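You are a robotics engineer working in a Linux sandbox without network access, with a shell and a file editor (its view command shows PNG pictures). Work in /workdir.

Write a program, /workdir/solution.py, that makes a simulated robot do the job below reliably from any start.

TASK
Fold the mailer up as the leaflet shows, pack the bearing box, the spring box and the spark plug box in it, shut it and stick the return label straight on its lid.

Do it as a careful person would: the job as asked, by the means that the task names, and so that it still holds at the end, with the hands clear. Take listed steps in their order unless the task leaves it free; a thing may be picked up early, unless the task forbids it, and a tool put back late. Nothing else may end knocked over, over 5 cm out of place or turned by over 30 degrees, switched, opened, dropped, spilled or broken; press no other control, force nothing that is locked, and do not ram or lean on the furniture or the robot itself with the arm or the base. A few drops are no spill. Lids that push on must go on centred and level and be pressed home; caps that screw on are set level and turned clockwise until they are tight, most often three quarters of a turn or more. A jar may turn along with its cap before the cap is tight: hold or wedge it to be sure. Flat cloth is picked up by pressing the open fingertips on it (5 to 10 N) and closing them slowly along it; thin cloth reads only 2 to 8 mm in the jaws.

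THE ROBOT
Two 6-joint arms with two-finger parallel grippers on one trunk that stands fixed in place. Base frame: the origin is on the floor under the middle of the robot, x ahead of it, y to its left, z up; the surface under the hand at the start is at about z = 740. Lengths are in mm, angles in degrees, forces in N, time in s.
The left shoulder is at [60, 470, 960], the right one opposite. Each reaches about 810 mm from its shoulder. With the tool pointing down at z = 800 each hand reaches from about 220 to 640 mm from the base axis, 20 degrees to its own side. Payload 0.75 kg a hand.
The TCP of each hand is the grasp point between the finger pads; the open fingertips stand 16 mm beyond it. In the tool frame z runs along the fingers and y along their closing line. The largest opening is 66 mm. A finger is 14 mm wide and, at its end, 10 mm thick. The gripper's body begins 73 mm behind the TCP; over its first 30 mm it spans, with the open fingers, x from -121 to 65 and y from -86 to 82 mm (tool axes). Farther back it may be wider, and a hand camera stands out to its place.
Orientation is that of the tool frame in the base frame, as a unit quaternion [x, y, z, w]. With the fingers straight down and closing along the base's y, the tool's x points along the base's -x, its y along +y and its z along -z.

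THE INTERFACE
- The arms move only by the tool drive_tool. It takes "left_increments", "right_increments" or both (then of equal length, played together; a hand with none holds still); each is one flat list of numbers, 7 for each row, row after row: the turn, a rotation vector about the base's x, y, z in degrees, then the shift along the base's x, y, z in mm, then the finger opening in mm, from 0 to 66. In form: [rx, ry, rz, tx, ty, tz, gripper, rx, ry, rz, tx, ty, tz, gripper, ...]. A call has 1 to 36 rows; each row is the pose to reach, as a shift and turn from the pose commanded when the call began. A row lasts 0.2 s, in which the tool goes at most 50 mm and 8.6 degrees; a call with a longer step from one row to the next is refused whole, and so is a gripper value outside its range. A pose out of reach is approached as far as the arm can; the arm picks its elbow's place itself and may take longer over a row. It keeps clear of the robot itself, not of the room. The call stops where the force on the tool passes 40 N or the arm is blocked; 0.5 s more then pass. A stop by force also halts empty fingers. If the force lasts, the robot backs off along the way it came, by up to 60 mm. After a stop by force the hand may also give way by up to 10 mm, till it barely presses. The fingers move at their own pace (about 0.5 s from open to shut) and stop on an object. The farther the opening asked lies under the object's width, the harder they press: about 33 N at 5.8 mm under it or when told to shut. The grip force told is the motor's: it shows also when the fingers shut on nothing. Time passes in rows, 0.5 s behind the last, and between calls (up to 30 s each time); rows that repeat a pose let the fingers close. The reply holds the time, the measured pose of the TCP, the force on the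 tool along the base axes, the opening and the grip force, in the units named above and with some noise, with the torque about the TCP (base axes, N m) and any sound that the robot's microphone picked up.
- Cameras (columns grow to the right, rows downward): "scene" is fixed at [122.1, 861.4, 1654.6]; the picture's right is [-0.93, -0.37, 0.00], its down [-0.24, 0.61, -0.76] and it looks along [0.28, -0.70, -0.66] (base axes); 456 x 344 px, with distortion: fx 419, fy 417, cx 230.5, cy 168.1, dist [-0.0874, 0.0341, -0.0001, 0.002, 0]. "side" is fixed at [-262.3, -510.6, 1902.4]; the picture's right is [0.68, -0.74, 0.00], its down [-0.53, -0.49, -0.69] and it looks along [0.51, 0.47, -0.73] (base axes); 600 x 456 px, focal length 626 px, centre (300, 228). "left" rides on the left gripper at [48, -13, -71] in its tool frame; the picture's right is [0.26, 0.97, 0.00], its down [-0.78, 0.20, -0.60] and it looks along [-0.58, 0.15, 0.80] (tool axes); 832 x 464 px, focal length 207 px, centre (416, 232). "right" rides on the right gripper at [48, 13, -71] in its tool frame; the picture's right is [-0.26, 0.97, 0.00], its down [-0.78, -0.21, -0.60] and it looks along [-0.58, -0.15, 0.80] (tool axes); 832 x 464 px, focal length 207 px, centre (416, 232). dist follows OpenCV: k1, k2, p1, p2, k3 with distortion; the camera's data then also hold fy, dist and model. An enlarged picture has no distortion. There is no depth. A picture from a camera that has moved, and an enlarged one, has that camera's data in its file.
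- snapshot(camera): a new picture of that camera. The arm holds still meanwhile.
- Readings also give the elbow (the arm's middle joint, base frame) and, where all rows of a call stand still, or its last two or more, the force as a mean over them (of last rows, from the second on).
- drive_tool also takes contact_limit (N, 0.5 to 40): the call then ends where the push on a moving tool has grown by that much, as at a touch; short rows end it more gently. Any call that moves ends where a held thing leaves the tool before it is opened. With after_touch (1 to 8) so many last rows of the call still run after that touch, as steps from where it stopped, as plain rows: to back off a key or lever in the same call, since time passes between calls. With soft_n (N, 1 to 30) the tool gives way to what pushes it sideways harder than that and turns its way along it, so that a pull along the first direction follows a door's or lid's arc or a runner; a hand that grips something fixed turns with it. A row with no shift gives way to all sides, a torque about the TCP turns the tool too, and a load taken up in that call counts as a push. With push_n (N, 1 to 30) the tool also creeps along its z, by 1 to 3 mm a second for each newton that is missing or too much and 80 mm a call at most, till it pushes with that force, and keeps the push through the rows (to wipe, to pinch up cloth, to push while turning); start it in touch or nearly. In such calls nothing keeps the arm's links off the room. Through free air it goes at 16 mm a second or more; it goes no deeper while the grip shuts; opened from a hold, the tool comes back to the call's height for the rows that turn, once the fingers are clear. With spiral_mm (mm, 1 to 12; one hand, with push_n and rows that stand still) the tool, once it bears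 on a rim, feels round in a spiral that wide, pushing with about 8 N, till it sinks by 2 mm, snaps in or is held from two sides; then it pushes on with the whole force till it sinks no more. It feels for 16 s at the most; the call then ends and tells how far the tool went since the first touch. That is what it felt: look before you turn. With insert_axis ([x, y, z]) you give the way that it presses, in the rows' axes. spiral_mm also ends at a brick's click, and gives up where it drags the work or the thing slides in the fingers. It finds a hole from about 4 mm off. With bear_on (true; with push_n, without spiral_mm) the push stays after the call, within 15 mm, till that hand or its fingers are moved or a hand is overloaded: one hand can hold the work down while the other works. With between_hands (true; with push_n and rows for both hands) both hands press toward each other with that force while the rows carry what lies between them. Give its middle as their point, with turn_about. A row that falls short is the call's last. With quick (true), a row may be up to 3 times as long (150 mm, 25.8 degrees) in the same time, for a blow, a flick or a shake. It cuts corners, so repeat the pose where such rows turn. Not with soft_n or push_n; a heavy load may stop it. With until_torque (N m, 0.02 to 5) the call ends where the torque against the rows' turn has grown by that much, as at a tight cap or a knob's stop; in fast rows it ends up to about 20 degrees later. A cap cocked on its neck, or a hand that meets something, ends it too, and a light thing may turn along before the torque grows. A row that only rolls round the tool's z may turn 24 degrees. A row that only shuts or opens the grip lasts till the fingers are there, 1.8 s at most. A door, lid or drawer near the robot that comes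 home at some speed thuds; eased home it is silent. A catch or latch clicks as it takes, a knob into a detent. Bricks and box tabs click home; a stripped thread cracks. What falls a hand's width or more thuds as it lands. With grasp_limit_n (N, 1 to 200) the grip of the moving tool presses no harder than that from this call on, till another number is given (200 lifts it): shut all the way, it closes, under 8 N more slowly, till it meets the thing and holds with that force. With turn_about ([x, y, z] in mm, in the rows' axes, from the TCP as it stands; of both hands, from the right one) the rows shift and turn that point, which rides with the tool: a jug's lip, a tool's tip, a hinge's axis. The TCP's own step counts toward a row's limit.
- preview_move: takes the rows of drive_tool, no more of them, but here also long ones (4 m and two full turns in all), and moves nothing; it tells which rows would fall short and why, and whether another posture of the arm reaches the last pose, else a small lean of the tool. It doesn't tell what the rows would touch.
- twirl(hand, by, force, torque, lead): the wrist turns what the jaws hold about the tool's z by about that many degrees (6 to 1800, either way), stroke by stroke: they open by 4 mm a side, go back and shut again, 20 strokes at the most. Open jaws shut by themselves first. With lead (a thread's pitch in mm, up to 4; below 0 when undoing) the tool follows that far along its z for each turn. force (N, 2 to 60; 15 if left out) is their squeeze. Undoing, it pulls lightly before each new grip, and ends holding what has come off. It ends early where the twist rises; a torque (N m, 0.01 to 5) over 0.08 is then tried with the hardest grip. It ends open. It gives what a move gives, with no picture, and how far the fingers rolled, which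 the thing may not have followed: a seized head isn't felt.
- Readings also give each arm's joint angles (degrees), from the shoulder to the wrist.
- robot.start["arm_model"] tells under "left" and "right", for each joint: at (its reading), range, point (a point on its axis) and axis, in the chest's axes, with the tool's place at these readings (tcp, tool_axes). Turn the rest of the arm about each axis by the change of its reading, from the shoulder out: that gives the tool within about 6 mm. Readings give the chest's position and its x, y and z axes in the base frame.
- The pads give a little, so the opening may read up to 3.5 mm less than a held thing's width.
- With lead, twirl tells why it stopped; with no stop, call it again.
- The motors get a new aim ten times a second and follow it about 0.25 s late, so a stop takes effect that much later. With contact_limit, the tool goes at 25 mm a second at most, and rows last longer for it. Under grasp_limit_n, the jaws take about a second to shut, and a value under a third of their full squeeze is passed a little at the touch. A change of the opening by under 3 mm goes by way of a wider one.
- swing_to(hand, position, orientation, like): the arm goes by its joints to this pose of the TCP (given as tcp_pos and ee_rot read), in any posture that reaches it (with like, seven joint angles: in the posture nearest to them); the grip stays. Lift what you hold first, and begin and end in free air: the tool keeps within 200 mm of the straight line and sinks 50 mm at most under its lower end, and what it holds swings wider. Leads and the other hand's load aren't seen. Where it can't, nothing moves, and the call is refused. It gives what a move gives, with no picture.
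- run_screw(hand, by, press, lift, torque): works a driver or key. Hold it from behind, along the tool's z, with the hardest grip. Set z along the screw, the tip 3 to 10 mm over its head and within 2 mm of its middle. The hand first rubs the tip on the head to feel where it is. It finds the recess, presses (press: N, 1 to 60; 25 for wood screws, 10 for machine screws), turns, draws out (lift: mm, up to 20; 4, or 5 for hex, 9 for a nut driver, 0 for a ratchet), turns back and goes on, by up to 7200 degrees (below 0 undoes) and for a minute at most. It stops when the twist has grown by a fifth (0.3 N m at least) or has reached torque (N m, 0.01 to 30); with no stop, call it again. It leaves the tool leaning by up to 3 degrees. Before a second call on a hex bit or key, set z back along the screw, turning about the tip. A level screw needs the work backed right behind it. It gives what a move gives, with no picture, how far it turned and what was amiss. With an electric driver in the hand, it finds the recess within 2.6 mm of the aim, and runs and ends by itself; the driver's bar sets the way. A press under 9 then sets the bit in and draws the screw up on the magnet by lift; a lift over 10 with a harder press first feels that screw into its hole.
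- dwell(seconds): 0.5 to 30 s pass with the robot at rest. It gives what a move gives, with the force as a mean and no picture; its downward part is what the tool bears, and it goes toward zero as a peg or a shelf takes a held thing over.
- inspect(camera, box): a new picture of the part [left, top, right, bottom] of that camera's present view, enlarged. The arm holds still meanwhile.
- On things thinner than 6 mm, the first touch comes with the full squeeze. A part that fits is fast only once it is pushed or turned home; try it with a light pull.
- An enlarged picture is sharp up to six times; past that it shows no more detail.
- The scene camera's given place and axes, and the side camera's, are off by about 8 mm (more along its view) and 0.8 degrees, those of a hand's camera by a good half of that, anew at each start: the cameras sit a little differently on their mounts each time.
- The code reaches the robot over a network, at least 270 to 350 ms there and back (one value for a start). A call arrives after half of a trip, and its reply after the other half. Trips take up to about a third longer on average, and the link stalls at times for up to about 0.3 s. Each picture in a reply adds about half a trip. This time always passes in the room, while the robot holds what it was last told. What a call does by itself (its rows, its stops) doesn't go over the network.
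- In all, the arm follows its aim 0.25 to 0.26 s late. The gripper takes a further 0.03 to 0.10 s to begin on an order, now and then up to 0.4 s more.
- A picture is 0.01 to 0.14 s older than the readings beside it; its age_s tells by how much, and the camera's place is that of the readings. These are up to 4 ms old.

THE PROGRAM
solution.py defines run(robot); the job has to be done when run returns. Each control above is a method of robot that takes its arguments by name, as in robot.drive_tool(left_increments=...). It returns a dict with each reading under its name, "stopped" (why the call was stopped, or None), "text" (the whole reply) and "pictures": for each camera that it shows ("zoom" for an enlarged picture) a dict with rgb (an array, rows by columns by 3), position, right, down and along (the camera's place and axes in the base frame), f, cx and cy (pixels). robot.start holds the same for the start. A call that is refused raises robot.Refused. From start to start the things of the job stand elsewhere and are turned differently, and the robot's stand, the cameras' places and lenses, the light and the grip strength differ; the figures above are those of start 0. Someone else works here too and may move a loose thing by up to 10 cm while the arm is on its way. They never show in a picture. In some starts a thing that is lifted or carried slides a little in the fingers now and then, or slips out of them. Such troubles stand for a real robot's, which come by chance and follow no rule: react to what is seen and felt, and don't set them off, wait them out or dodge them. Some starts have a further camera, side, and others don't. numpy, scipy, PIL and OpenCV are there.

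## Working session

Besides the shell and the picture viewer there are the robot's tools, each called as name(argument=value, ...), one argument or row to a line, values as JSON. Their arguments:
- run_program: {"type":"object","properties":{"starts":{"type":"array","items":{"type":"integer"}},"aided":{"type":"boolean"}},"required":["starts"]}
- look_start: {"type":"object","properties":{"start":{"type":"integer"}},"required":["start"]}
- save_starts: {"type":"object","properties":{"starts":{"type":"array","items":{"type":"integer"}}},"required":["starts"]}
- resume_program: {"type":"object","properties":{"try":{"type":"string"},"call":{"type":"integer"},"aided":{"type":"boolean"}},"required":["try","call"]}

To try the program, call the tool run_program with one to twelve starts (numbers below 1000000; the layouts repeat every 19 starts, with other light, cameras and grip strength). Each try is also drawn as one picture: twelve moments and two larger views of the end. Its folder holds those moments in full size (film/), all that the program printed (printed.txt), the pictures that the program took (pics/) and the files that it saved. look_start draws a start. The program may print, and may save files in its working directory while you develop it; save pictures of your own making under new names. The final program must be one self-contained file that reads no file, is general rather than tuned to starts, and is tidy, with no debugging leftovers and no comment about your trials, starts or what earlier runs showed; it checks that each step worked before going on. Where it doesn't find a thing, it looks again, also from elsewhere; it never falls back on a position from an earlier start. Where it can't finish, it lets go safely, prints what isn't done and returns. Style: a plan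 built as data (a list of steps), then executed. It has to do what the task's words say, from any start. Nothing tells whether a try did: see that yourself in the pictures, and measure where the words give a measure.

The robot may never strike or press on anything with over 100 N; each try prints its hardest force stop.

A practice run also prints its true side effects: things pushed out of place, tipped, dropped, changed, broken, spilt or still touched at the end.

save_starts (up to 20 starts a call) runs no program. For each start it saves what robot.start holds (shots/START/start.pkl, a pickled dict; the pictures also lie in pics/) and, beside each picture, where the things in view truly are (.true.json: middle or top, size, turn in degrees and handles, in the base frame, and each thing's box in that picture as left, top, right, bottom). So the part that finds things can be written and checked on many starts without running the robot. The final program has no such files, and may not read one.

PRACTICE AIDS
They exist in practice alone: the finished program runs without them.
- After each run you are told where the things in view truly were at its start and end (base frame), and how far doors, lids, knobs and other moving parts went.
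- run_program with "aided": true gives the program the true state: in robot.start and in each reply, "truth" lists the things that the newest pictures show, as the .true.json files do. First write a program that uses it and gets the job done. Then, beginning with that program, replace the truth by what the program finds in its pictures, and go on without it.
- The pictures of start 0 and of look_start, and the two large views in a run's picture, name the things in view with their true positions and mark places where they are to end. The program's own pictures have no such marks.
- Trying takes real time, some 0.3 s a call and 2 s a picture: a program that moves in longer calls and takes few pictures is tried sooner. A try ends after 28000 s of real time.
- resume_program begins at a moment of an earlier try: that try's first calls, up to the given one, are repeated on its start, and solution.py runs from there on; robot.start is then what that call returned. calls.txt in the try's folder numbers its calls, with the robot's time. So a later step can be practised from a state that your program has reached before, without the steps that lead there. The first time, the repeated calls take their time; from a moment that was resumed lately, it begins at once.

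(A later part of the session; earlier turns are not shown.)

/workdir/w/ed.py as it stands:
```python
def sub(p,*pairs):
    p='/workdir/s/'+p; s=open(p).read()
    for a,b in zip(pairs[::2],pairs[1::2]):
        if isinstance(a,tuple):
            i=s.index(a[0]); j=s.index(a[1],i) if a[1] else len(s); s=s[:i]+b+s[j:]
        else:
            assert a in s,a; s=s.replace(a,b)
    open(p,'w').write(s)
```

run_program(
  starts=[0,3,6,8,11,15],
  aided=true,
)

```text
start 0: the program ran to its end; ended at 1600 s after 518 calls; force stops 2, the hardest at 40 N; side effects: none; picture: runs/064_start0/film.png
truly, at the start (base frame, mm): mailer middle [374.0, -22.0, 741.0], turned -84.0 degrees; bearing box middle [595.0, 392.0, 749.0], turned -48.0 degrees; mailer inside top [378.0, -21.0, 743.0], turned -84.0 degrees; spring box middle [424.0, 280.0, 749.0], turned 48.0 degrees; spark plug box middle [605.0, 232.0, 751.0], turned 101.0 degrees; return label middle [554.0, -312.0, 815.0], turned -120.0 degrees; mailer front wall middle [287.0, -30.0, 741.0], turned to 0.0 degrees (shut 90.0, open 0.0); mailer right outer wall middle [388.0, -156.0, 741.0], turned to -0.0 degrees (shut 90.0, open 0.0); mailer right front ear middle [300.0, -155.0, 741.0], turned to -0.0 degrees (shut 90.0, open 0.0); mailer right wall top middle [391.0, -191.0, 741.0], turned to 0.0 degrees (shut 90.0, open 0.0); mailer back wall middle [462.0, -13.0, 741.0], turned to -0.0 degrees (shut 90.0, open 0.0); mailer right back ear middle [473.0, -138.0, 741.0], turned to 0.0 degrees (shut 90.0, open 0.0); mailer right inner wall middle [394.0, -225.0, 741.0], turned to 0.0 degrees (shut 90.0, open 0.0); mailer left front ear middle [276.0, 94.0, 741.0], turned to -0.0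 degrees (shut 90.0, open 0.0); mailer left outer wall middle [361.0, 113.0, 741.0], turned to -0.0 degrees (shut 90.0, open 0.0); mailer left back ear middle [448.0, 111.0, 741.0], turned to 0.0 degrees (shut 90.0, open 0.0)
truly, at the end (base frame, mm): return label middle [385.0, 0.0, 804.0], turned -90.0 degrees; mailer left wall top middle [377.0, 123.0, 805.0], turned to 89.6 degrees (shut 90.0, open 0.0); mailer right wall top middle [385.0, -78.0, 804.0], turned to 91.9 degrees (shut 90.0, open 0.0); mailer left outer wall middle [377.0, 126.0, 773.0], turned to 89.6 degrees (shut 90.0, open 0.0); mailer left lid wing middle [379.0, 113.0, 779.0], turned to 93.1 degrees (shut 90.0, open 0.0); mailer left inner wall middle [377.0, 119.0, 774.0], turned to 89.8 degrees (shut 90.0, open 0.0); mailer right outer wall middle [385.0, -81.0, 773.0], turned to 89.6 degrees (shut 90.0, open 0.0); mailer right lid wing middle [387.0, -66.0, 779.0], turned to 97.6 degrees (shut 90.0, open 0.0); mailer right inner wall middle [385.0, -74.0, 773.0], turned to 87.4 degrees (shut 90.0, open 0.0); mailer lid middle [382.0, 22.0, 802.0], turned to 92.1 degrees (shut 90.0, open 0.0); mailer front wall middle [325.0, 20.0, 773.0], turned to 90.0 degrees (shut 90.0, open 0.0)
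truly, parts that move: mailer front wall turns from 90 (shut) to 0 (open) degrees: 0 at the start, 0 to 146.5 on the way, 90 at the end; mailer right outer wall turns from 90 (shut) to 0 (open) degrees: -0 at the start, -0 to 90.4 on the way, 89.6 at the end; mailer right front ear turns from 90 (shut) to 0 (open) degrees: -0 at the start, -23.6 to 152.8 on the way, 89.5 at the end; mailer right wall top turns from 90 (shut) to 0 (open) degrees: 0 at the start, -0.3 to 98 on the way, 91.9 at the end; mailer back wall turns from 90 (shut) to 0 (open) degrees: -0 at the start, -0 to 147.9 on the way, 90.3 at the end; mailer right back ear turns from 90 (shut) to 0 (open) degrees: 0 at the start, -27.8 to 150.8 on the way, 89.5 at the end; mailer right inner wall turns from 90 (shut) to 0 (open) degrees: 0 at the start, 0 to 99.6 on the way, 87.4 at the end; mailer left front ear turns from 90 (shut) to 0 (open) degrees: -0 at the start, -23.6 to 152.6 on the way, 89.5 at the end
lay the blank square: stopped in row 17 (right hand): the force on the tool passed its limit at 40 N (the readings are from after the stop); the commanded pose is now the measured one
3 lay the blank square tries 2
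lay the tray square: stopped in row 18 (left hand): the force on the tool passed its limit at 40 N (the readings are from after the stop); the commanded pose is now the measured one
11 lay the tray square tries 2
22 roll the right side over and lock it tries 2
TRACK 27 [108, 109] True [-0.4  0.1  0.3] lt=-11
END front=90 back=91 lid=93 tuck=88 lo=88 lt=86 li=89 lfe=89 lbe=88 lw=92 ro=88 rt=84 ri=84 rfe=89 rbe=84 rw=97

start 3: the program ran to its end; ended at 1244 s after 398 calls; force stops 10, the hardest at 40 N; side effects: return box front is still touched; return box left inner is still touched; picture: runs/064_start3/film.png
truly, at the start (base frame, mm): mailer middle [281.0, 66.0, 741.0], turned -81.0 degrees; bearing box middle [438.0, 456.0, 749.0], turned -156.0 degrees; mailer inside top [285.0, 66.0, 743.0], turned -81.0 degrees; spring box middle [596.0, 275.0, 749.0], turned 117.0 degrees; spark plug box middle [418.0, 329.0, 751.0], turned -141.0 degrees; return label middle [402.0, -305.0, 815.0], turned -61.0 degrees; mailer right outer wall middle [302.0, -68.0, 741.0], turned to -0.0 degrees (shut 90.0, open 0.0); mailer right front ear middle [214.0, -71.0, 741.0], turned to -0.0 degrees (shut 90.0, open 0.0); mailer right wall top middle [307.0, -102.0, 741.0], turned to 0.0 degrees (shut 90.0, open 0.0); mailer front wall middle [194.0, 52.0, 741.0], turned to -0.0 degrees (shut 90.0, open 0.0); mailer right back ear middle [386.0, -44.0, 741.0], turned to 0.0 degrees (shut 90.0, open 0.0); mailer back wall middle [368.0, 79.0, 741.0], turned to -0.0 degrees (shut 90.0, open 0.0); mailer right inner wall middle [312.0, -136.0, 741.0], turned to 0.0 degrees (shut 90.0, open 0.0); mailer left back ear middle [347.0, 203.0, 741.0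], turned to 0.0 degrees (shut 90.0, open 0.0); mailer left lid wing middle [436.0, 206.0, 741.0], turned to 0.0 degrees (shut 90.0, open 0.0); mailer left inner wall middle [250.0, 268.0, 741.0], turned to 0.0 degrees (shut 90.0, open 0.0)
truly, at the end (base frame, mm): mailer middle [383.0, 56.0, 742.0], turned -96.0 degrees; bearing box middle [438.0, 456.0, 749.0], turned -156.0 degrees; mailer inside top [387.0, 56.0, 743.0], turned -96.0 degrees; spring box middle [573.0, 358.0, 749.0], turned 135.0 degrees; spark plug box middle [323.0, 435.0, 751.0], turned -45.0 degrees; return label middle [402.0, -305.0, 815.0], turned -61.0 degrees; mailer left inner wall middle [394.0, 165.0, 802.0], turned to 28.3 degrees (shut 90.0, open 0.0); mailer left wall top middle [398.0, 197.0, 792.0], turned to 88.0 degrees (shut 90.0, open 0.0); mailer left front ear middle [362.0, 157.0, 771.0], turned to 92.9 degrees (shut 90.0, open 0.0); mailer front wall middle [327.0, 62.0, 773.0], turned to 90.5 degrees (shut 90.0, open 0.0); mailer right front ear middle [342.0, -40.0, 771.0], turned to 90.0 degrees (shut 90.0, open 0.0); mailer left outer wall middle [396.0, 179.0, 766.0], turned to 49.3 degrees (shut 90.0, open 0.0); mailer left lid wing middle [464.0, 164.0, 859.0], turned to 0.9 degrees (shut 90.0, open 0.0); mailer right back ear middle [408.0, -48.0, 774.0], turned to 88.6 degrees (shut 90.0, open 0.0); mailer right outer wall middle [370.0, -78.0, 742.0], turned to 0.5 degrees (shut 90.0, open 0.0); mailer back wall middle [443.0, 50.0, 773.0], turned to 83.3 degrees (shut 90.0, open 0.0)
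truly, parts that move: mailer right outer wall turns from 90 (shut) to 0 (open) degrees: -0 at the start, -0 to 0.7 on the way, 0.5 at the end; mailer right front ear turns from 90 (shut) to 0 (open) degrees: -0 at the start, -25.8 to 152 on the way, 90 at the end; mailer right wall top turns from 90 (shut) to 0 (open) degrees: 0 at the start, -0.5 to 0 on the way, -0.1 at the end; mailer front wall turns from 90 (shut) to 0 (open) degrees: -0 at the start, -0 to 147.3 on the way, 90.5 at the end; mailer right back ear turns from 90 (shut) to 0 (open) degrees: 0 at the start, -23.4 to 149.6 on the way, 88.6 at the end; mailer back wall turns from 90 (shut) to 0 (open) degrees: -0 at the start, -0 to 146.1 on the way, 83.3 at the end; mailer right inner wall turns from 90 (shut) to 0 (open) degrees: 0 at the start, 0 to 0.5 on the way, 0 at the end; mailer left back ear turns from 90 (shut) to 0 (open) degrees: 0 at the start, -23.4 to 152.6 on the way, 100 at the end
lay the tray square: stopped in row 15 (left hand): the force on the tool passed its limit at 40 N (the readings are from after the stop); the commanded pose is now the measured one
lay the tray square: stopped in row 14 (left hand): the force on the tool passed its limit at 40 N (the readings are from after the stop); the commanded pose is now the measured one
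lay the tray square: stopped in row 12 (right hand): the force on the tool passed its limit at 40 N (the readings are from after the stop); the commanded pose is now the measured one
11 lay the tray square tries 4
bring the tray to the middle: stopped in row 12 (left hand): the force on the tool passed its limit at 40 N (the readings are from after the stop); the commanded pose is now the measured one
bring the tray to the middle: stopped in row 13 (left hand): the force on the tool passed its limit at 40 N (the readings are from after the stop); the commanded pose is now the measured one
bring the tray to the middle: stopped in row 14 (left hand): the force on the tool passed its limit at 40 N (the readings are from after the stop); the commanded pose is now the measured one
14 bring the tray to the middle tries 4
roll the left side over and lock it: stopped in row 12 (left hand): the force on the tool passed its limit at 40 N (the readings are from after the stop); the commanded pose is now the measured one
TRACK 19 [89, 90, 91, 92] True [-1.1 -0.2  0.1] li=19 lt=-17
roll the left side over and lock it: stopped in row 13 (left hand): the force on the tool passed its limit at 40 N (the readings are from after the stop); the commanded pose is now the measured one
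TRACK 19 [94, 95, 96, 97] True [-1.  -0.4  0.1] li=28 lt=-25
roll the left side over and lock it: stopped in row 13 (left hand): the force on the tool passed its limit at 40 N (the readings are from after the stop); the commanded pose is now the measured one
FAILED 19 roll the left side over and lock it stopped in row 13 (left hand): the force on the tool passed its limit at 40 N (the readings are from after the stop); the commanded pose is now the measured one | front=86 back=84 lo=46 lt=55 li=40 lfe=91 lbe=90 rfe=90 rbe=91

start 6: the program ran to its end; ended at 893 s after 308 calls; force stops 10, the hardest at 40 N; side effects: none; picture: runs/064_start6/film.png
truly, at the start (base frame, mm): mailer middle [350.0, 54.0, 741.0], turned -74.0 degrees; bearing box middle [527.0, 413.0, 749.0], turned 84.0 degrees; mailer inside top [354.0, 55.0, 743.0], turned -74.0 degrees; spring box middle [377.0, 371.0, 749.0], turned 9.0 degrees; spark plug box middle [436.0, 281.0, 751.0], turned -114.0 degrees; return label middle [469.0, -239.0, 815.0], turned -91.0 degrees; mailer right outer wall middle [389.0, -76.0, 741.0], turned to -0.0 degrees (shut 90.0, open 0.0); mailer right front ear middle [303.0, -91.0, 741.0], turned to -0.0 degrees (shut 90.0, open 0.0); mailer front wall middle [266.0, 29.0, 741.0], turned to 0.0 degrees (shut 90.0, open 0.0); mailer right wall top middle [398.0, -109.0, 741.0], turned to 0.0 degrees (shut 90.0, open 0.0); mailer left inner wall middle [293.0, 250.0, 741.0], turned to 0.0 degrees (shut 90.0, open 0.0); mailer right back ear middle [469.0, -42.0, 741.0], turned to 0.0 degrees (shut 90.0, open 0.0); mailer back wall middle [435.0, 79.0, 741.0], turned to -0.0 degrees (shut 90.0, open 0.0); mailer left wall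 top middle [302.0, 217.0, 741.0], turned to 0.0 degrees (shut 90.0, open 0.0); mailer right inner wall middle [408.0, -142.0, 741.0], turned to 0.0 degrees (shut 90.0, open 0.0); mailer left back ear middle [398.0, 198.0, 741.0], turned to 0.0 degrees (shut 90.0, open 0.0)
truly, at the end (base frame, mm): mailer middle [375.0, 85.0, 742.0], turned -92.0 degrees; bearing box middle [527.0, 413.0, 749.0], turned 84.0 degrees; mailer inside top [379.0, 85.0, 743.0], turned -92.0 degrees; spring box middle [375.0, 433.0, 749.0], turned 0.0 degrees; spark plug box middle [453.0, 407.0, 760.0], turned 0.0 degrees; return label middle [469.0, -239.0, 815.0], turned -91.0 degrees; mailer left inner wall middle [381.0, 289.0, 741.0], turned to 0.1 degrees (shut 90.0, open 0.0); mailer right inner wall middle [370.0, -119.0, 742.0], turned to 0.1 degrees (shut 90.0, open 0.0); mailer left wall top middle [380.0, 255.0, 741.0], turned to -0.1 degrees (shut 90.0, open 0.0); mailer right wall top middle [371.0, -85.0, 742.0], turned to -0.1 degrees (shut 90.0, open 0.0); mailer left outer wall middle [379.0, 220.0, 742.0], turned to 0.0 degrees (shut 90.0, open 0.0); mailer right outer wall middle [372.0, -50.0, 742.0], turned to 0.0 degrees (shut 90.0, open 0.0); mailer left front ear middle [316.0, 211.0, 771.0], turned to -12.2 degrees (shut 90.0, open 0.0); mailer left back ear middle [446.0, 208.0, 769.0], turned to -2.4 degrees (shut 90.0, open 0.0); mailer right front ear middle [340.0, -14.0, 772.0], turned to 90.3 degrees (shut 90.0, open 0.0); mailer right back ear middle [416.0, -15.0, 778.0], turned to 91.2 degrees (shut 90.0, open 0.0)
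truly, parts that move: mailer right outer wall turns from 90 (shut) to 0 (open) degrees: -0 at the start, -0 to 0.1 on the way, 0 at the end; mailer right front ear turns from 90 (shut) to 0 (open) degrees: -0 at the start, -27.6 to 152 on the way, 90.3 at the end; mailer front wall turns from 90 (shut) to 0 (open) degrees: 0 at the start, 0 to 147.8 on the way, 88.4 at the end; mailer right wall top turns from 90 (shut) to 0 (open) degrees: 0 at the start, -0.3 to 0 on the way, -0.1 at the end; mailer left inner wall turns from 90 (shut) to 0 (open) degrees: 0 at the start, 0 to 0.4 on the way, 0.1 at the end; mailer right back ear turns from 90 (shut) to 0 (open) degrees: 0 at the start, -15.6 to 153.5 on the way, 91.2 at the end; mailer back wall turns from 90 (shut) to 0 (open) degrees: -0 at the start, -0 to 143.3 on the way, 68.9 at the end; mailer left wall top turns from 90 (shut) to 0 (open) degrees: 0 at the start, -0.4 to 0 on the way, -0.1 at the end
lay the blank square: stopped in row 13 (right hand): the force on the tool passed its limit at 40 N (the readings are from after the stop); the commanded pose is now the measured one
3 lay the blank square tries 2
turn the blank: stopped in row 15 (right hand): the force on the tool passed its limit at 40 N (the readings are from after the stop); the commanded pose is now the measured one
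6 turn the blank tries 2
lay the tray square: stopped in row 12 (right hand): the force on the tool passed its limit at 40 N (the readings are from after the stop); the commanded pose is now the measured one
11 lay the tray square tries 2
bring the tray to the middle: stopped in row 16 (left hand): the force on the tool passed its limit at 40 N (the readings are from after the stop); the commanded pose is now the measured one
bring the tray to the middle: stopped in row 12 (right hand): the force on the tool passed its limit at 40 N (the readings are from after the stop); the commanded pose is now the measured one
bring the tray to the middle: stopped in row 16 (left hand): the force on the tool passed its limit at 40 N (the readings are from after the stop); the commanded pose is now the measured one
bring the tray to the middle: stopped in row 13 (left hand): the force on the tool passed its limit at 40 N (the readings are from after the stop); the commanded pose is now the measured one
bring the tray to the middle: stopped in row 12 (left hand): the force on the tool passed its limit at 40 N (the readings are from after the stop); the commanded pose is now the measured one
bring the tray to the middle: stopped in row 14 (left hand): the force on the tool passed its limit at 40 N (the readings are from after the stop); the commanded pose is now the measured one
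FAILED 14 bring the tray to the middle stopped in row 14 (left hand): the force on the tool passed its limit at 40 N (the readings are from after the stop); the commanded pose is now the measured one | front=89 back=70 lfe=-12 lbe=-3 rfe=91 rbe=91

start 8: the program ran to its end; ended at 1153 s after 353 calls; force stops 5, the hardest at 40 N; side effects: return box front is still touched; return box left inner is still touched; picture: runs/064_start8/film.png
truly, at the start (base frame, mm): mailer middle [330.0, 39.0, 741.0], turned -86.0 degrees; bearing box middle [405.0, 373.0, 749.0], turned -7.0 degrees; mailer inside top [334.0, 39.0, 743.0], turned -86.0 degrees; spring box middle [446.0, 529.0, 749.0], turned 155.0 degrees; spark plug box middle [294.0, 346.0, 751.0], turned 39.0 degrees; return label middle [451.0, -312.0, 815.0], turned -82.0 degrees; mailer front wall middle [243.0, 32.0, 741.0], turned to -0.0 degrees (shut 90.0, open 0.0); mailer right front ear middle [253.0, -92.0, 741.0], turned to -0.0 degrees (shut 90.0, open 0.0); mailer right outer wall middle [341.0, -96.0, 741.0], turned to -0.0 degrees (shut 90.0, open 0.0); mailer back wall middle [418.0, 46.0, 741.0], turned to -0.0 degrees (shut 90.0, open 0.0); mailer right wall top middle [343.0, -130.0, 741.0], turned to 0.0 degrees (shut 90.0, open 0.0); mailer right back ear middle [426.0, -79.0, 741.0], turned to 0.0 degrees (shut 90.0, open 0.0); mailer left front ear middle [234.0, 157.0, 741.0], turned to -0.0 degrees (shut 90.0, open 0.0); mailer right inner wall middle [346.0, -165.0, 741.0], turned to 0.0 degrees (shut 90.0, open 0.0); mailer left outer wall middle [320.0, 174.0, 741.0], turned to -0.0 degrees (shut 90.0, open 0.0); mailer left back ear middle [407.0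, 170.0, 741.0], turned to 0.0 degrees (shut 90.0, open 0.0)
truly, at the end (base frame, mm): mailer middle [379.0, 19.0, 742.0], turned -95.0 degrees; bearing box middle [405.0, 373.0, 749.0], turned -7.0 degrees; mailer inside top [383.0, 19.0, 743.0], turned -95.0 degrees; spring box middle [446.0, 529.0, 749.0], turned 155.0 degrees; spark plug box middle [317.0, 415.0, 751.0], turned 91.0 degrees; return label middle [451.0, -312.0, 815.0], turned -82.0 degrees; mailer left inner wall middle [390.0, 132.0, 801.0], turned to 53.2 degrees (shut 90.0, open 0.0); mailer right front ear middle [339.0, -77.0, 771.0], turned to 90.4 degrees (shut 90.0, open 0.0); mailer left wall top middle [393.0, 163.0, 791.0], turned to 66.6 degrees (shut 90.0, open 0.0); mailer left front ear middle [358.0, 121.0, 771.0], turned to 91.3 degrees (shut 90.0, open 0.0); mailer front wall middle [323.0, 24.0, 773.0], turned to 91.3 degrees (shut 90.0, open 0.0); mailer left back ear middle [424.0, 110.0, 774.0], turned to 101.4 degrees (shut 90.0, open 0.0); mailer left outer wall middle [391.0, 143.0, 765.0], turned to 47.1 degrees (shut 90.0, open 0.0); mailer left lid wing middle [460.0, 127.0, 859.0], turned to 0.9 degrees (shut 90.0, open 0.0); mailer right back ear middle [405.0, -85.0, 775.0], turned to 86.9 degrees (shut 90.0, open 0.0); mailer right outer wall middle [366.0, -115.0, 742.0], turned to 0.4 degrees (shut 90.0, open 0.0)
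truly, parts that move: mailer front wall turns from 90 (shut) to 0 (open) degrees: -0 at the start, -0 to 147.9 on the way, 91.3 at the end; mailer right front ear turns from 90 (shut) to 0 (open) degrees: -0 at the start, -27.8 to 152.1 on the way, 90.4 at the end; mailer right outer wall turns from 90 (shut) to 0 (open) degrees: -0 at the start, -0 to 0.7 on the way, 0.4 at the end; mailer back wall turns from 90 (shut) to 0 (open) degrees: -0 at the start, -0 to 145.4 on the way, 82.9 at the end; mailer right wall top turns from 90 (shut) to 0 (open) degrees: 0 at the start, -0.2 to 0 on the way, -0.1 at the end; mailer right back ear turns from 90 (shut) to 0 (open) degrees: 0 at the start, -21.4 to 146.7 on the way, 86.9 at the end; mailer left front ear turns from 90 (shut) to 0 (open) degrees: -0 at the start, -27.8 to 152.6 on the way, 91.3 at the end; mailer right inner wall turns from 90 (shut) to 0 (open) degrees: 0 at the start, 0 to 0.3 on the way, 0 at the end
lay the blank square: stopped in row 25 (right hand): the force on the tool passed its limit at 40 N (the readings are from after the stop); the commanded pose is now the measured one
3 lay the blank square tries 2
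bring the tray to the middle: stopped in row 14 (left hand): the force on the tool passed its limit at 40 N (the readings are from after the stop); the commanded pose is now the measured one
14 bring the tray to the middle tries 2
TRACK 15 [68, 69] True [-0.6  0.2  0.3] lfe=-92
16 fold the left back ear in tries 2
roll the left side over and lock it: stopped in row 13 (left hand): the force on the tool passed its limit at 40 N (the readings are from after the stop); the commanded pose is now the measured one
TRACK 19 [80, 81, 82, 83] True [-0.6 -1.1 -0.1] li=11
roll the left side over and lock it: stopped in row 14 (left hand): the force on the tool passed its limit at 40 N (the readings are from after the stop); the commanded pose is now the measured one
TRACK 19 [85, 86, 87, 88] True [-0.7 -0.9 -0.2] li=16 lt=-13
roll the left side over and lock it: stopped in row 14 (left hand): the force on the tool passed its limit at 40 N (the readings are from after the stop); the commanded pose is now the measured one
FAILED 19 roll the left side over and lock it stopped in row 14 (left hand): the force on the tool passed its limit at 40 N (the readings are from after the stop); the commanded pose is now the measured one | front=84 back=83 lo=51 lt=42 li=65 lfe=91 lbe=90 rfe=90 rbe=89

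start 11: the program ran to its end; ended at 430 s after 165 calls; force stops 0; side effects: none; picture: runs/064_start11/film.png
truly, at the start (base frame, mm): mailer middle [246.0, -76.0, 741.0], turned -119.0 degrees; bearing box middle [331.0, 279.0, 749.0], turned 108.0 degrees; mailer inside top [249.0, -78.0, 743.0], turned -119.0 degrees; spring box middle [352.0, 372.0, 749.0], turned -70.0 degrees; spark plug box middle [444.0, 228.0, 751.0], turned 161.0 degrees; return label middle [454.0, -435.0, 815.0], turned -50.0 degrees; mailer back wall middle [323.0, -119.0, 741.0], turned to -0.0 degrees (shut 90.0, open 0.0); mailer lid middle [398.0, -161.0, 741.0], turned to -0.0 degrees (shut 90.0, open 0.0); mailer left back ear middle [383.0, -9.0, 741.0], turned to 0.0 degrees (shut 90.0, open 0.0); mailer left lid wing middle [455.0, -61.0, 741.0], turned to 0.0 degrees (shut 90.0, open 0.0); mailer right back ear middle [260.0, -227.0, 741.0], turned to 0.0 degrees (shut 90.0, open 0.0); mailer left outer wall middle [312.0, 42.0, 741.0], turned to -0.0 degrees (shut 90.0, open 0.0); mailer right lid wing middle [342.0, -262.0, 741.0], turned to 0.0 degrees (shut 90.0, open 0.0); mailer tuck flap middle [470.0, -201.0, 741.0], turned to -0.0 degrees (shut 90.0, open 0.0); mailer left inner wall middle [346.0, 102.0, 741.0], turned to 0.0 degrees (shut 90.0, open 0.0); mailer left wall top middle [329.0, 73.0, 741.0], turned to 0.0 degrees (shut 90.0, open 0.0)
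truly, at the end (base frame, mm): mailer middle [280.0, 55.0, 742.0], turned -68.0 degrees; bearing box middle [470.0, 390.0, 749.0], turned 90.0 degrees; mailer inside top [284.0, 57.0, 743.0], turned -68.0 degrees; spring box middle [344.0, 388.0, 749.0], turned -180.0 degrees; spark plug box middle [571.0, 366.0, 751.0], turned 90.0 degrees; return label middle [454.0, -435.0, 815.0], turned -50.0 degrees; mailer left lid wing middle [383.0, 222.0, 803.0], turned to 1.0 degrees (shut 90.0, open 0.0); mailer left inner wall middle [203.0, 244.0, 742.0], turned to 0.0 degrees (shut 90.0, open 0.0); mailer left wall top middle [216.0, 212.0, 742.0], turned to -0.0 degrees (shut 90.0, open 0.0); mailer left back ear middle [309.0, 202.0, 757.0], turned to 0.2 degrees (shut 90.0, open 0.0); mailer right front ear middle [248.0, -93.0, 742.0], turned to 0.2 degrees (shut 90.0, open 0.0); mailer left outer wall middle [229.0, 180.0, 742.0], turned to 0.0 degrees (shut 90.0, open 0.0); mailer right wall top middle [345.0, -102.0, 742.0], turned to -0.1 degrees (shut 90.0, open 0.0); mailer right inner wall middle [358.0, -134.0, 742.0], turned to 0.1 degrees (shut 90.0, open 0.0); mailer right outer wall middle [332.0, -70.0, 742.0], turned to 0.3 degrees (shut 90.0, open 0.0); mailer left front ear middle [153.0, 138.0, 742.0], turned to 0.1 degrees (shut 90.0, open 0.0)
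truly, parts that move: mailer back wall turns from 90 (shut) to 0 (open) degrees: -0 at the start, -0 to 63.5 on the way, 30.7 at the end; mailer lid turns from 90 (shut) to 0 (open) degrees: -0 at the start, -0.8 to 10.2 on the way, 0.5 at the end; mailer left back ear turns from 90 (shut) to 0 (open) degrees: 0 at the start, 0 to 0.2 on the way, 0.2 at the end; mailer left lid wing turns from 90 (shut) to 0 (open) degrees: 0 at the start, 0 to 5 on the way, 1 at the end; mailer right back ear turns from 90 (shut) to 0 (open) degrees: 0 at the start, 0 to 0.6 on the way, 0.5 at the end; mailer left outer wall turns from 90 (shut) to 0 (open) degrees: -0 at the start, -0.1 to 0.1 on the way, 0 at the end; mailer right lid wing turns from 90 (shut) to 0 (open) degrees: 0 at the start, 0 to 0.2 on the way, 0.2 at the end; mailer tuck flap turns from 90 (shut) to 0 (open) degrees: -0 at the start, -0 to 0.5 on the way, 0.4 at the end
turn the blank: no two spots of the blank are in reach
turn the blank: no two spots of the blank are in reach
turn the blank: no two spots of the blank are in reach
turn the blank: no two spots of the blank are in reach
turn the blank: no two spots of the blank are in reach
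turn the blank: no two spots of the blank are in reach
FAILED 6 turn the blank no two spots of the blank are in reach | back=30

start 15: the program ran to its end; ended at 1689 s after 551 calls; force stops 4, the hardest at 40 N; side effects: none; picture: runs/064_start15/film.png
truly, at the start (base frame, mm): mailer middle [443.0, -13.0, 741.0], turned 72.0 degrees; bearing box middle [290.0, 376.0, 749.0], turned 149.0 degrees; mailer inside top [439.0, -11.0, 743.0], turned 72.0 degrees; spring box middle [511.0, 294.0, 749.0], turned -65.0 degrees; spark plug box middle [377.0, 242.0, 751.0], turned 160.0 degrees; return label middle [596.0, -289.0, 815.0], turned -100.0 degrees; mailer left lid wing middle [241.0, -67.0, 741.0], turned to 0.0 degrees (shut 90.0, open 0.0); mailer left back ear middle [321.0, -104.0, 741.0], turned to 0.0 degrees (shut 90.0, open 0.0); mailer lid middle [277.0, 42.0, 741.0], turned to -0.0 degrees (shut 90.0, open 0.0); mailer back wall middle [359.0, 15.0, 741.0], turned to -0.0 degrees (shut 90.0, open 0.0); mailer right inner wall middle [507.0, 181.0, 741.0], turned to 0.0 degrees (shut 90.0, open 0.0); mailer tuck flap middle [199.0, 68.0, 741.0], turned to -0.0 degrees (shut 90.0, open 0.0); mailer right back ear middle [400.0, 133.0, 741.0], turned to 0.0 degrees (shut 90.0, open 0.0); mailer right wall top middle [496.0, 149.0, 741.0], turned to 0.0 degrees (shut 90.0, open 0.0); mailer left outer wall middle [400.0, -141.0, 741.0], turned to -0.0 degrees (shut 90.0, open 0.0); mailer right lid wing middle [313.0, 152.0, 741.0], turned to 0.0 degrees (shut 90.0, open 0.0)
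truly, at the end (base frame, mm): return label middle [371.0, -7.0, 804.0], turned -90.0 degrees; mailer right wall top middle [369.0, -82.0, 805.0], turned to 89.7 degrees (shut 90.0, open 0.0); mailer left wall top middle [370.0, 119.0, 805.0], turned to 89.3 degrees (shut 90.0, open 0.0); mailer right outer wall middle [369.0, -85.0, 773.0], turned to 89.6 degrees (shut 90.0, open 0.0); mailer right lid wing middle [371.0, -70.0, 779.0], turned to 97.5 degrees (shut 90.0, open 0.0); mailer left outer wall middle [370.0, 122.0, 773.0], turned to 89.6 degrees (shut 90.0, open 0.0); mailer left lid wing middle [372.0, 110.0, 779.0], turned to 92.7 degrees (shut 90.0, open 0.0); mailer right inner wall middle [369.0, -78.0, 774.0], turned to 89.7 degrees (shut 90.0, open 0.0); mailer left inner wall middle [370.0, 115.0, 774.0], turned to 90.0 degrees (shut 90.0, open 0.0); mailer lid middle [371.0, 19.0, 802.0], turned to 92.1 degrees (shut 90.0, open 0.0); mailer front wall middle [313.0, 19.0, 773.0], turned to 89.1 degrees (shut 90.0, open 0.0); mailer tuck flap middle [316.0, 19.0, 772.0], turned to 87.4 degrees (shut 90.0, open 0.0)
truly, parts that move: mailer left lid wing turns from 90 (shut) to 0 (open) degrees: 0 at the start, -0.1 to 155.1 on the way, 92.7 at the end; mailer left back ear turns from 90 (shut) to 0 (open) degrees: 0 at the start, -26.4 to 150.6 on the way, 89.5 at the end; mailer lid turns from 90 (shut) to 0 (open) degrees: -0 at the start, -4.6 to 92.1 on the way, 92.1 at the end; mailer back wall turns from 90 (shut) to 0 (open) degrees: -0 at the start, -0 to 147.2 on the way, 90.3 at the end; mailer right inner wall turns from 90 (shut) to 0 (open) degrees: 0 at the start, 0 to 99.4 on the way, 89.7 at the end; mailer tuck flap turns from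 90 (shut) to 0 (open) degrees: -0 at the start, -0.1 to 115.6 on the way, 87.4 at the end; mailer right back ear turns from 90 (shut) to 0 (open) degrees: 0 at the start, -26.4 to 148 on the way, 89.5 at the end; mailer right wall top turns from 90 (shut) to 0 (open) degrees: 0 at the start, -0.3 to 98 on the way, 89.7 at the end
lay the tray square: stopped in row 15 (left hand): the force on the tool passed its limit at 40 N (the readings are from after the stop); the commanded pose is now the measured one
lay the tray square: stopped in row 17 (left hand): the force on the tool passed its limit at 40 N (the readings are from after the stop); the commanded pose is now the measured one
lay the tray square: stopped in row 16 (left hand): the force on the tool passed its limit at 40 N (the readings are from after the stop); the commanded pose is now the measured one
lay the tray square: stopped in row 20 (left hand): the force on the tool passed its limit at 40 N (the readings are from after the stop); the commanded pose is now the measured one
11 lay the tray square tries 5
TRACK 23 [96, 97] True [-0.2 -0.8 -0. ] lt=-10
TRACK 29 [126, 127] True [-0.2 -1.2  0.1] rt=-10
END front=88 back=90 lid=93 tuck=84 lo=88 lt=82 li=92 lfe=88 lbe=88 lw=91 ro=89 rt=86 ri=89 rfe=90 rbe=90 rw=98
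```

```bash
cd /workdir; cp -r s old/s_064
tail -42 runs/064_start0/log.txt | cut -c1-200; ls runs/064_start0/v | tail -1
```

```text
    look[111, 112]  [371.   22.5 -87.7] front=90 back=90 lo=88 lt=90 li=90 lfe=90 lbe=88 lw=93 ro=89 rt=92 ri=87 rfe=90 rbe=87 rw=98  ERR [ 0.4 -0.9  0.5] 
== 28 t1358 crease the tuck
        t1365 r[190,-100,150] e[0,0,0] g24
        t1373 l[-216,-45,246] e[1,1,1] g66 r[212,-64,244] e[-1,0,-1] g66
    look[113, 114]  [369.8  23.1 -87.9] front=91 back=90 lo=89 lt=90 li=90 lfe=89 lbe=88 lw=92 ro=89 rt=90 ri=86 rfe=89 rbe=87 rw=97  ERR [-0.7 -0.4  0. ] 
        t1385 r[104,-2,65] e[1,-2,-3]
        t1387 l[-218,-48,245] e[-1,-1,0] g66
    look[115]  [369.5  23.1 -87.8] front=90 back=90 lo=88 lt=90 li=90 lfe=89 lbe=88 lw=93 ro=88 rt=90 ri=86 rfe=89 rbe=87 rw=97  ERR [-1.1 -0.6  0.3] 
      t1397 stopped in row 18 (left hand): the held thing left the tool; the commanded pose is now the measured one
        t1404 l[22,45,176] e[0,-1,2] g7
        t1414 l[-9,-6,224] e[0,-1,0] g30
        t1419 l[-217,-47,245] e[0,0,0] g66
        t1426 l[-200,-121,276] e[0,1,1] g66
    look[116, 117]  [373.8  24.4 -87.3] front=89 back=90 lid=2 tuck=51 lo=88 lt=90 li=90 lfe=89 lbe=88 lw=92 ro=87 rt=89 ri=85 rfe=89 rbe=87 rw=97  ERR [ 0.3 -0.6  0.3] rt=-4 ro=-4
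== 29 t1427 shut the lid
        t1437 l[26,72,209] e[1,1,2] g66
        t1444 l[49,-31,87] e[2,0,5] g38 r[105,-7,65] e[1,-2,-3]
        t1448 l[42,-54,62] e[0,2,0] g66 r[105,-7,65] e[1,-2,-3]
        t1466 l[43,-54,124] e[1,2,1] g66 r[105,-7,65] e[1,-1,-3]
        t1470 l[-217,-46,245] e[0,-1,0] g66
        t1476 l[-200,-119,275] e[1,1,0] g66
    look[118, 119]  [373.9  24.4 -87.2] front=90 back=91 lid=93 tuck=89 lo=88 lt=90 li=90 lfe=89 lbe=88 lw=92 ro=86 rt=88 ri=85 rfe=89 rbe=87 rw=97  ERR [ 0.5 -0.7  0.3] rt=-4 ro=-5 rbe=-3
== 30 t1477 stick the label on
        t1483 r[188,-25,140] e[-2,0,0]
        t1490 l[-217,-44,246] e[0,0,1] g66 r[212,-65,244] e[0,1,-1] g66
    look[120, 121]  [372.6  24.9 -87.3] front=91 back=91 lid=93 tuck=89 lo=87 lt=89 li=90 lfe=89 lbe=88 lw=92 ro=88 rt=87 ri=85 rfe=89 rbe=86 rw=97  ERR [-0.7 -0.4  0.2] rt=-5
        t1497 r[443,-326,1069] e[0,0,0] g66
        t1507 r[64,-55,53] e[-1,0,1] g66
        t1518 r[14,-28,3] e[-2,-1,3]
        t1523 r[16,-22,89] e[0,0,-1]
        t1531 r[17,-25,29] e[1,-1,1]
        t1539 l[-57,10,60] e[3,0,0] r[16,-27,12] e[0,-1,0]
        t1542 l[-1,20,4] e[-1,-2,2]
        t1546 r[41,-41,20] e[-1,0,1] g10
        t1548 r[49,-46,95] e[1,-1,0] g10 l[-59,10,59] e[1,0,-1]
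== 31 t1548 press the label down
        t1555 l[-217,-45,245] e[0,0,0] g66 r[211,-65,245] e[-1,0,0] g66
    look[127, 128]  [373.   24.2 -87.4] front=91 back=91 lid=94 tuck=89 lo=88 lt=88 li=90 lfe=89 lbe=88 lw=92 ro=88 rt=85 ri=85 rfe=89 rbe=85 rw=97  ERR [-0.7 -0.6 -0. ] rt=-6
        t1582 l[-29,0,71] e[1,0,1]
        t1587 l[-217,-44,245] e[1,1,0] g66 r[210,-64,252] e[0,0,0] g66
        t1594 l[-200,-120,275] e[1,1,0] g66 r[188,-138,275] e[-1,1,0] g66
    look[129, 130, 131, 132]  [374.9  23.1 -87.3] front=90 back=91 lid=93 tuck=88 lo=88 lt=86 li=89 lfe=89 lbe=88 lw=92 ro=88 rt=84 ri=84 rfe=89 rbe=84 rw=97  ERR [ 0.6 -0.3  0.1] lt=-3 rt=-8 ri=-3
134.pkl
```

View /workdir/runs/064_start0/film.png

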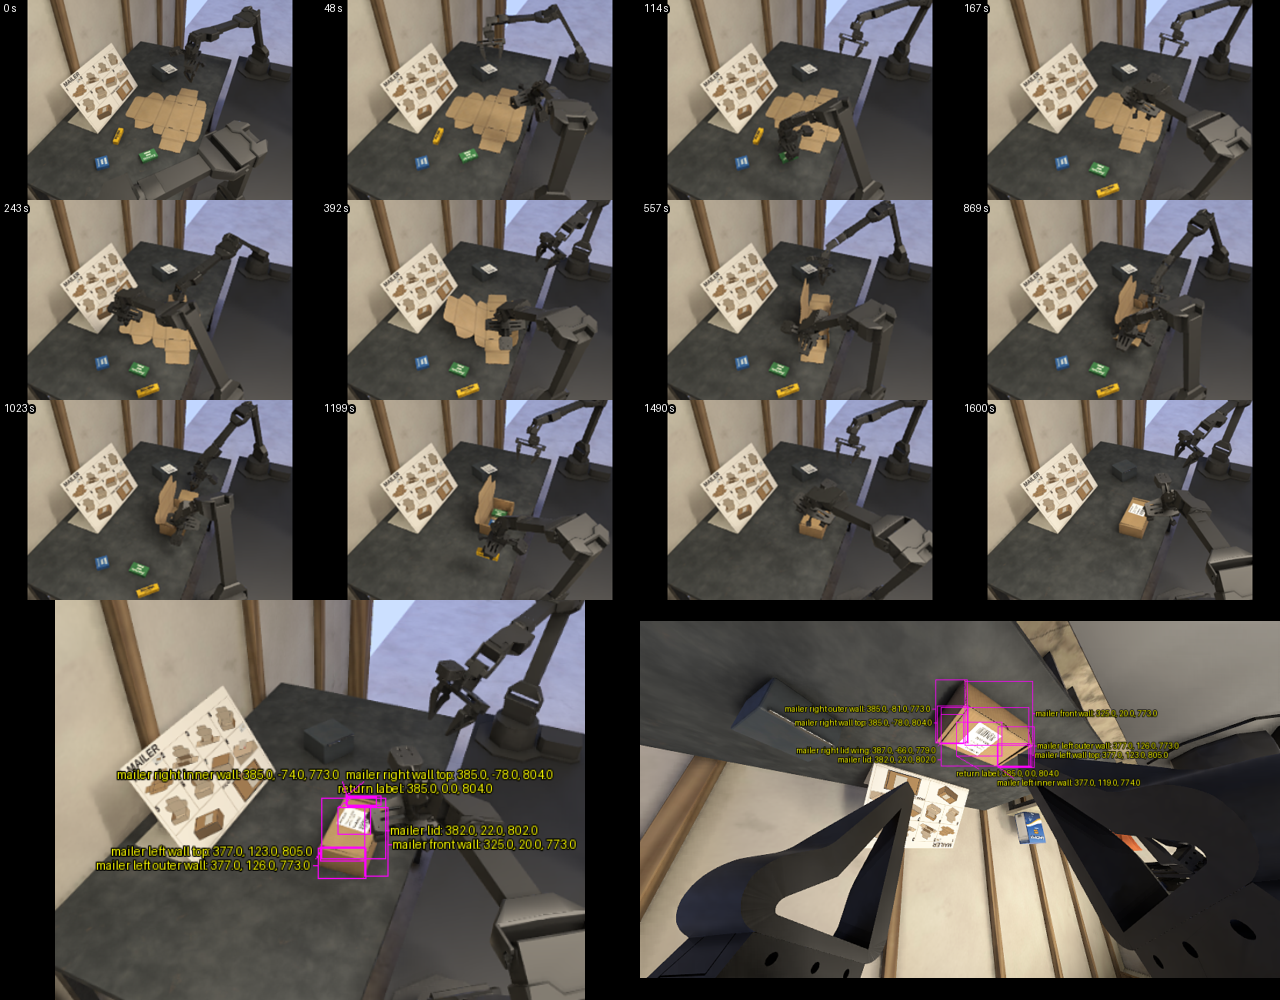

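```bash
cd /workdir; for k in 3 8; do echo "## $k"; sed -n '/^== 15/,$p' runs/064_start$k/log.txt | sed 's/the force on the tool passed.*//' | cut -c1-210 | head -48 | grep -v 'g66$'; done;  for k in 0 15; do echo "## $k"; sed -n '/^== 17/,/^== 23/p' runs/064_start$k/log.txt | cut -c1-210| grep -v 'g66$'; done
```

```text
## 3
== 15 t853 fold the left front ear in
        t866 r[42,-57,46] e[0,-1,1] g2
    look[78]  [371.4  68.3 268.5] front=90 back=73 lfe=-11 lbe=-9 rfe=92 rbe=90  ERR [-0.3  1.1  0.3] 
        t880 l[-68,-29,18] e[-2,0,-1]
        t900 l[-185,-18,89] e[1,0,0]
    look[79, 80]  [371.4  67.7 268.8] front=88 back=73 lfe=90 lbe=-9 rfe=92 rbe=89  ERR [-0.2  1.   0.3] 
== 16 t910 fold the left back ear in
        t926 l[-74,41,25] e[-1,1,0]
        t945 l[-186,33,96] e[1,0,-1]
    look[81, 82]  [371.1  67.  268.4] front=87 back=69 lfe=87 lbe=88 rfe=92 rbe=89  ERR [-0.7  0.4  0.1] lfe=-4
== 17 t959 stand the back wall upright
        t974 l[-212,92,150] e[0,-2,0]
    look[83, 84]  [371.6  67.  268.5] front=87 back=87 lfe=87 lbe=88 rfe=92 rbe=90  ERR [-0.5  0.4  0.3] lfe=-4
== 18 t986 lift the left side flap
        t998 l[-248,-2,1] e[-1,0,0]
        t1004 l[-253,-3,76] e[0,-1,-1] r[41,-58,45] e[0,-2,0] g2
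    look[85, 86]  [370.   67.8 268. ] front=87 back=87 lt=5 li=10 lfe=87 lbe=89 rfe=92 rbe=89  ERR [-0.2  1.   0.3] front=-4 lfe=-4
== 19 t1015 roll the left side over and lock it
        t1026 l[-255,-2,6] e[0,0,0]
        t1036 l[-113,-4,85] e[3,0,0] g56 r[43,-55,45] e[0,-2,0] g2
        t1041 l[-94,-4,24] e[-1,0,0] g30
        t1047 l[-98,-2,23] e[2,0,1] g31
        t1053 l[-118,-6,117] e[1,0,0]
        t1057 l[-212,-62,244] e[1,0,-1] g65
        t1063 l[-190,-135,275] e[1,1,0] g65
    look[87, 88]  [370.5  68.5 268.5] front=87 back=87 lo=50 lt=22 li=81 lfe=89 lbe=90 rfe=92 rbe=89  ERR [-0.4  0.8  0.3] front=-3
        t1076 l[-122,-4,80] e[0,0,0]
        t1085 l[-115,-5,84] e[1,-1,-2] g56 r[43,-56,45] e[0,-2,0] g2
      t1088 stopped in row 12 (left hand): 
        t1090 l[-88,3,70] e[-1,1,0] g58
        t1098 r[189,-99,149] e[-1,1,-1] g24
    look[89, 90, 91, 92]  [373.9  64.5 267.1] front=89 back=85 lo=46 lt=29 li=80 lfe=95 lbe=92 rfe=92 rbe=91  ERR [-1.1 -0.2  0.1] li=19 lt=-17 lfe=4
        t1136 r[41,-57,46] e[-1,0,1] g3
    look[93]  [373.8  65.9 -92.7] front=87 back=85 lo=45 lt=45 li=61 lfe=91 lbe=90 rfe=90 rbe=90  ERR [-1.2  1.3  0.2] 
        t1149 l[-124,-3,79] e[1,1,1]
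## 8
== 15 t710 fold the left front ear in
        t724 r[41,-57,45] e[-1,-1,0] g3
    look[67]  [370.7  26.  268.2] front=90 back=73 lfe=-12 lbe=-9 rfe=90 rbe=88  ERR [-0.3  0.5  0.1] 
        t738 l[-67,-28,19] e[-1,1,0]
        t758 l[-186,-17,89] e[0,2,0]
    look[68, 69]  [370.4  25.6 268.4] front=90 back=73 lbe=-9 rfe=90 rbe=88  ERR [-0.6  0.2  0.3] lfe=-92
== 16 t769 fold the left back ear in
        t783 l[-75,42,24] e[-2,1,-1]
        t803 l[-187,36,95] e[0,2,-2]
    look[70, 71]  [370.7  24.9 -91.7] front=86 back=67 lfe=90 lbe=74 rfe=91 rbe=88  ERR [-0.5  0.   0.3] front=-5
        t831 l[-72,45,26] e[0,2,1]
        t851 l[-185,36,96] e[2,0,-3]
    look[72, 73]  [370.7  24.5 -91.8] front=86 back=69 lfe=88 lbe=79 rfe=90 rbe=89  ERR [-0.6 -0.2  0.2] front=-5 lfe=-3
== 17 t865 stand the back wall upright
        t879 l[-211,95,151] e[1,1,1]
    look[74, 75]  [370.8  24.9 -91.8] front=85 back=87 lfe=88 lbe=79 rfe=90 rbe=89  ERR [-0.6  0.1  0.2] front=-5 lfe=-4
== 18 t892 lift the left side flap
        t903 l[-247,-1,1] e[0,1,0]
        t910 l[-251,-1,75] e[1,1,-2] r[40,-58,44] e[-1,-3,-1] g3
    look[76, 77]  [368.5  26.1 -92.1] front=86 back=86 lt=9 li=6 lfe=87 lbe=79 rfe=90 rbe=89  ERR [-0.6  0.3  0.2] front=-5 lfe=-4
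== 19 t921 roll the left side over and lock it
        t932 l[-255,-1,9] e[-1,1,2]
        t942 l[-114,-3,86] e[2,1,1] g56 r[42,-56,44] e[-1,-3,-1] g3
        t948 l[-94,-4,23] e[-1,0,-1] g31
        t954 l[-98,-2,24] e[2,0,1] g31
        t960 l[-117,-6,116] e[2,0,-2]
    look[78, 79]  [368.9  26.3 -91.5] front=86 back=86 lo=50 lt=18 li=86 lfe=89 lbe=90 rfe=90 rbe=89  ERR [ 0.5 -0.3  0.1] front=-5
        t984 l[-125,-3,79] e[-1,1,0]
        t994 l[-114,-5,84] e[2,-1,-2] g56 r[42,-56,44] e[-1,-2,-1] g3
      t997 stopped in row 13 (left hand): 
        t999 l[-87,5,71] e[-2,1,0] g58
        t1007 r[191,-101,149] e[1,-1,-1] g24
## 0
== 17 t799 stand the back wall upright
        t813 l[-212,95,150] e[0,1,0]
    look[73, 74]  [373.1  25.9 271.8] front=90 back=89 lfe=93 lbe=96 rfe=73 rbe=90  ERR [0.1 2.1 0.1] 
== 18 t825 lift the left side flap
        t836 l[-247,-2,1] e[0,0,0]
        t843 l[-253,-2,75] e[0,0,-1] r[42,-58,45] e[-1,-2,0] g3
    look[75, 76]  [370.8  25.4 271.3] front=90 back=88 lt=7 li=9 lfe=92 lbe=95 rfe=73 rbe=90  ERR [ 0.1  1.4 -0.1] 
== 19 t854 roll the left side over and lock it
        t864 l[-255,-2,8] e[-1,0,1]
        t874 l[-113,-3,85] e[2,1,0] g56 r[42,-56,45] e[-1,-3,0] g3
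        t880 l[-94,-3,23] e[-1,1,-1] g30
      t886 heard: click, click
        t886 l[-99,-2,23] e[1,0,0] g30
        t892 l[-119,-7,116] e[0,-1,-1]
    look[77, 78]  [371.4  23.8 271.6] front=89 back=87 lo=89 lt=88 li=90 lfe=89 lbe=90 rfe=73 rbe=91  ERR [ 0.4 -0.4  0.3] 
== 20 t904 stand the back wall upright
== 21 t904 lift the right side flap
        t913 r[189,-101,150] e[-1,-1,0] g24
    look[79, 80]  [371.1  24.1 271.3] front=89 back=87 lo=88 lt=87 li=90 lfe=89 lbe=89 rfe=73 rbe=91  ERR [-0.9 -0.7  0.1] 
        t934 l[-42,-57,44] e[0,-1,-1] g3
    look[81]  [370.   23.3 271.3] front=88 back=87 lo=88 lt=87 li=90 lfe=89 lbe=89 rfe=73 rbe=90  ERR [-0.2 -1.5 -0.1] lt=-3
        t944 r[248,-2,2] e[1,0,1]
        t950 r[252,-2,76] e[0,0,0] l[-42,-57,44] e[0,-1,-1] g3
    look[82, 83]  [370.4  23.  271.3] front=87 back=87 lo=87 lt=86 li=90 lfe=89 lbe=89 rt=6 ri=11 rfe=73 rbe=90  ERR [ 0.1 -1.8 -0.1] front=-3 lt=-4
== 22 t961 roll the right side over and lock it
        t972 r[254,-1,8] e[0,1,1]
        t981 r[114,-6,84] e[-1,-2,-2] g56 l[-42,-57,44] e[1,-2,-1] g3
        t987 r[99,-3,20] e[5,1,-4] g30
        t992 r[100,-2,23] e[0,0,0] g30
        t999 r[118,-7,117] e[-1,-1,-1]
    look[84, 85]  [369.5  23.6 271.4] front=88 back=87 lo=87 lt=85 li=90 lfe=89 lbe=89 rt=2 ri=25 rfe=85 rbe=89  ERR [ 0.5 -1.3  0.1] front=-3 lt=-5 rfe=-3
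        t1023 r[251,-1,17] e[1,1,-1]
        t1032 r[114,-4,87] e[-2,0,1] g56 l[-42,-56,44] e[1,-1,-1] g3
        t1038 r[95,-3,23] e[2,1,-1] g30
      t1044 heard: click, click
        t1044 r[100,-3,22] e[0,0,0] g29
        t1050 r[119,-7,118] e[0,-1,0]
    look[86, 87]  [370.5  23.8 271.4] front=87 back=87 lo=86 lt=85 li=89 lfe=89 lbe=89 ro=89 rt=95 ri=90 rfe=88 rbe=88  ERR [ 0.3 -0.9 -0.2] front=-3 lt=-6 lo=-4
== 23 t1061 pack the bearing box
## 15
== 17 t934 stand the back wall upright
        t948 l[-212,95,151] e[0,1,0]
    look[83, 84]  [370.7  21.8 -90.7] front=87 back=89 lfe=91 lbe=93 rfe=92 rbe=90  ERR [0.1 0.7 0.1] front=-3
== 18 t960 lift the left side flap
        t972 l[-248,-1,3] e[-1,1,1]
        t978 l[-252,-1,75] e[0,1,-2] r[41,-60,45] e[-1,-3,0] g2
    look[85, 86]  [366.4  23.6 -90.9] front=87 back=88 lt=10 li=6 lfe=90 lbe=92 rfe=92 rbe=90  ERR [-0.3  0.4  0.1] front=-4
== 19 t990 roll the left side over and lock it
        t1001 l[-254,-2,7] e[0,0,-1]
        t1010 l[-115,-3,86] e[0,1,1] g56 r[43,-55,45] e[-1,-3,0] g2
        t1016 l[-94,-3,24] e[-1,1,0] g30
      t1021 heard: click, click
        t1021 l[-100,-1,22] e[0,1,-1] g30
        t1028 l[-119,-4,117] e[0,2,-1]
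    look[87, 88]  [368.1  21.3 -90.9] front=87 back=87 lo=89 lt=83 li=90 lfe=89 lbe=89 rfe=92 rbe=91  ERR [-0.1 -1.1  0.3] front=-4
== 20 t1039 stand the back wall upright
== 21 t1039 lift the right side flap
        t1048 r[188,-101,146] e[-2,-1,-4] g24
    look[89, 90]  [368.1  21.5 -91.1] front=90 back=86 lo=88 lt=83 li=91 lfe=89 lbe=89 rfe=91 rbe=90  ERR [-0.3 -1.3 -0. ] lt=-7
        t1071 l[-43,-58,44] e[-1,-1,-1] g3
    look[91]  [366.5  21.3 -91.3] front=90 back=87 lo=88 lt=82 li=90 lfe=89 lbe=89 rfe=91 rbe=90  ERR [ 0.8 -1.4 -0.1] lt=-7
        t1080 r[248,-1,2] e[1,1,0]
        t1087 r[253,-3,76] e[0,-1,-1] l[-42,-57,44] e[0,-2,-1] g3
    look[92, 93]  [365.8  21.  -91.2] front=90 back=87 lo=87 lt=81 li=90 lfe=89 lbe=89 rt=7 ri=8 rfe=91 rbe=90  ERR [ 0.7 -1.6 -0.3] lt=-8
== 22 t1098 roll the right side over and lock it
        t1109 r[255,-2,7] e[1,0,2]
        t1118 r[113,-4,86] e[-2,0,1] g56 l[-43,-56,44] e[0,-2,-1] g3
        t1124 r[94,-3,24] e[1,1,0] g30
      t1129 heard: click, click
        t1129 r[100,-2,21] e[0,0,-1] g30
        t1136 r[118,-6,115] e[-1,0,-2]
    look[94, 95]  [367.4  21.6 -91.5] front=89 back=87 lo=86 lt=81 li=90 lfe=89 lbe=89 ro=89 rt=95 ri=88 rfe=89 rbe=86  ERR [ 1.1 -0.4 -0.3] lt=-9 lo=-4
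== 23 t1147 pack the bearing box
```

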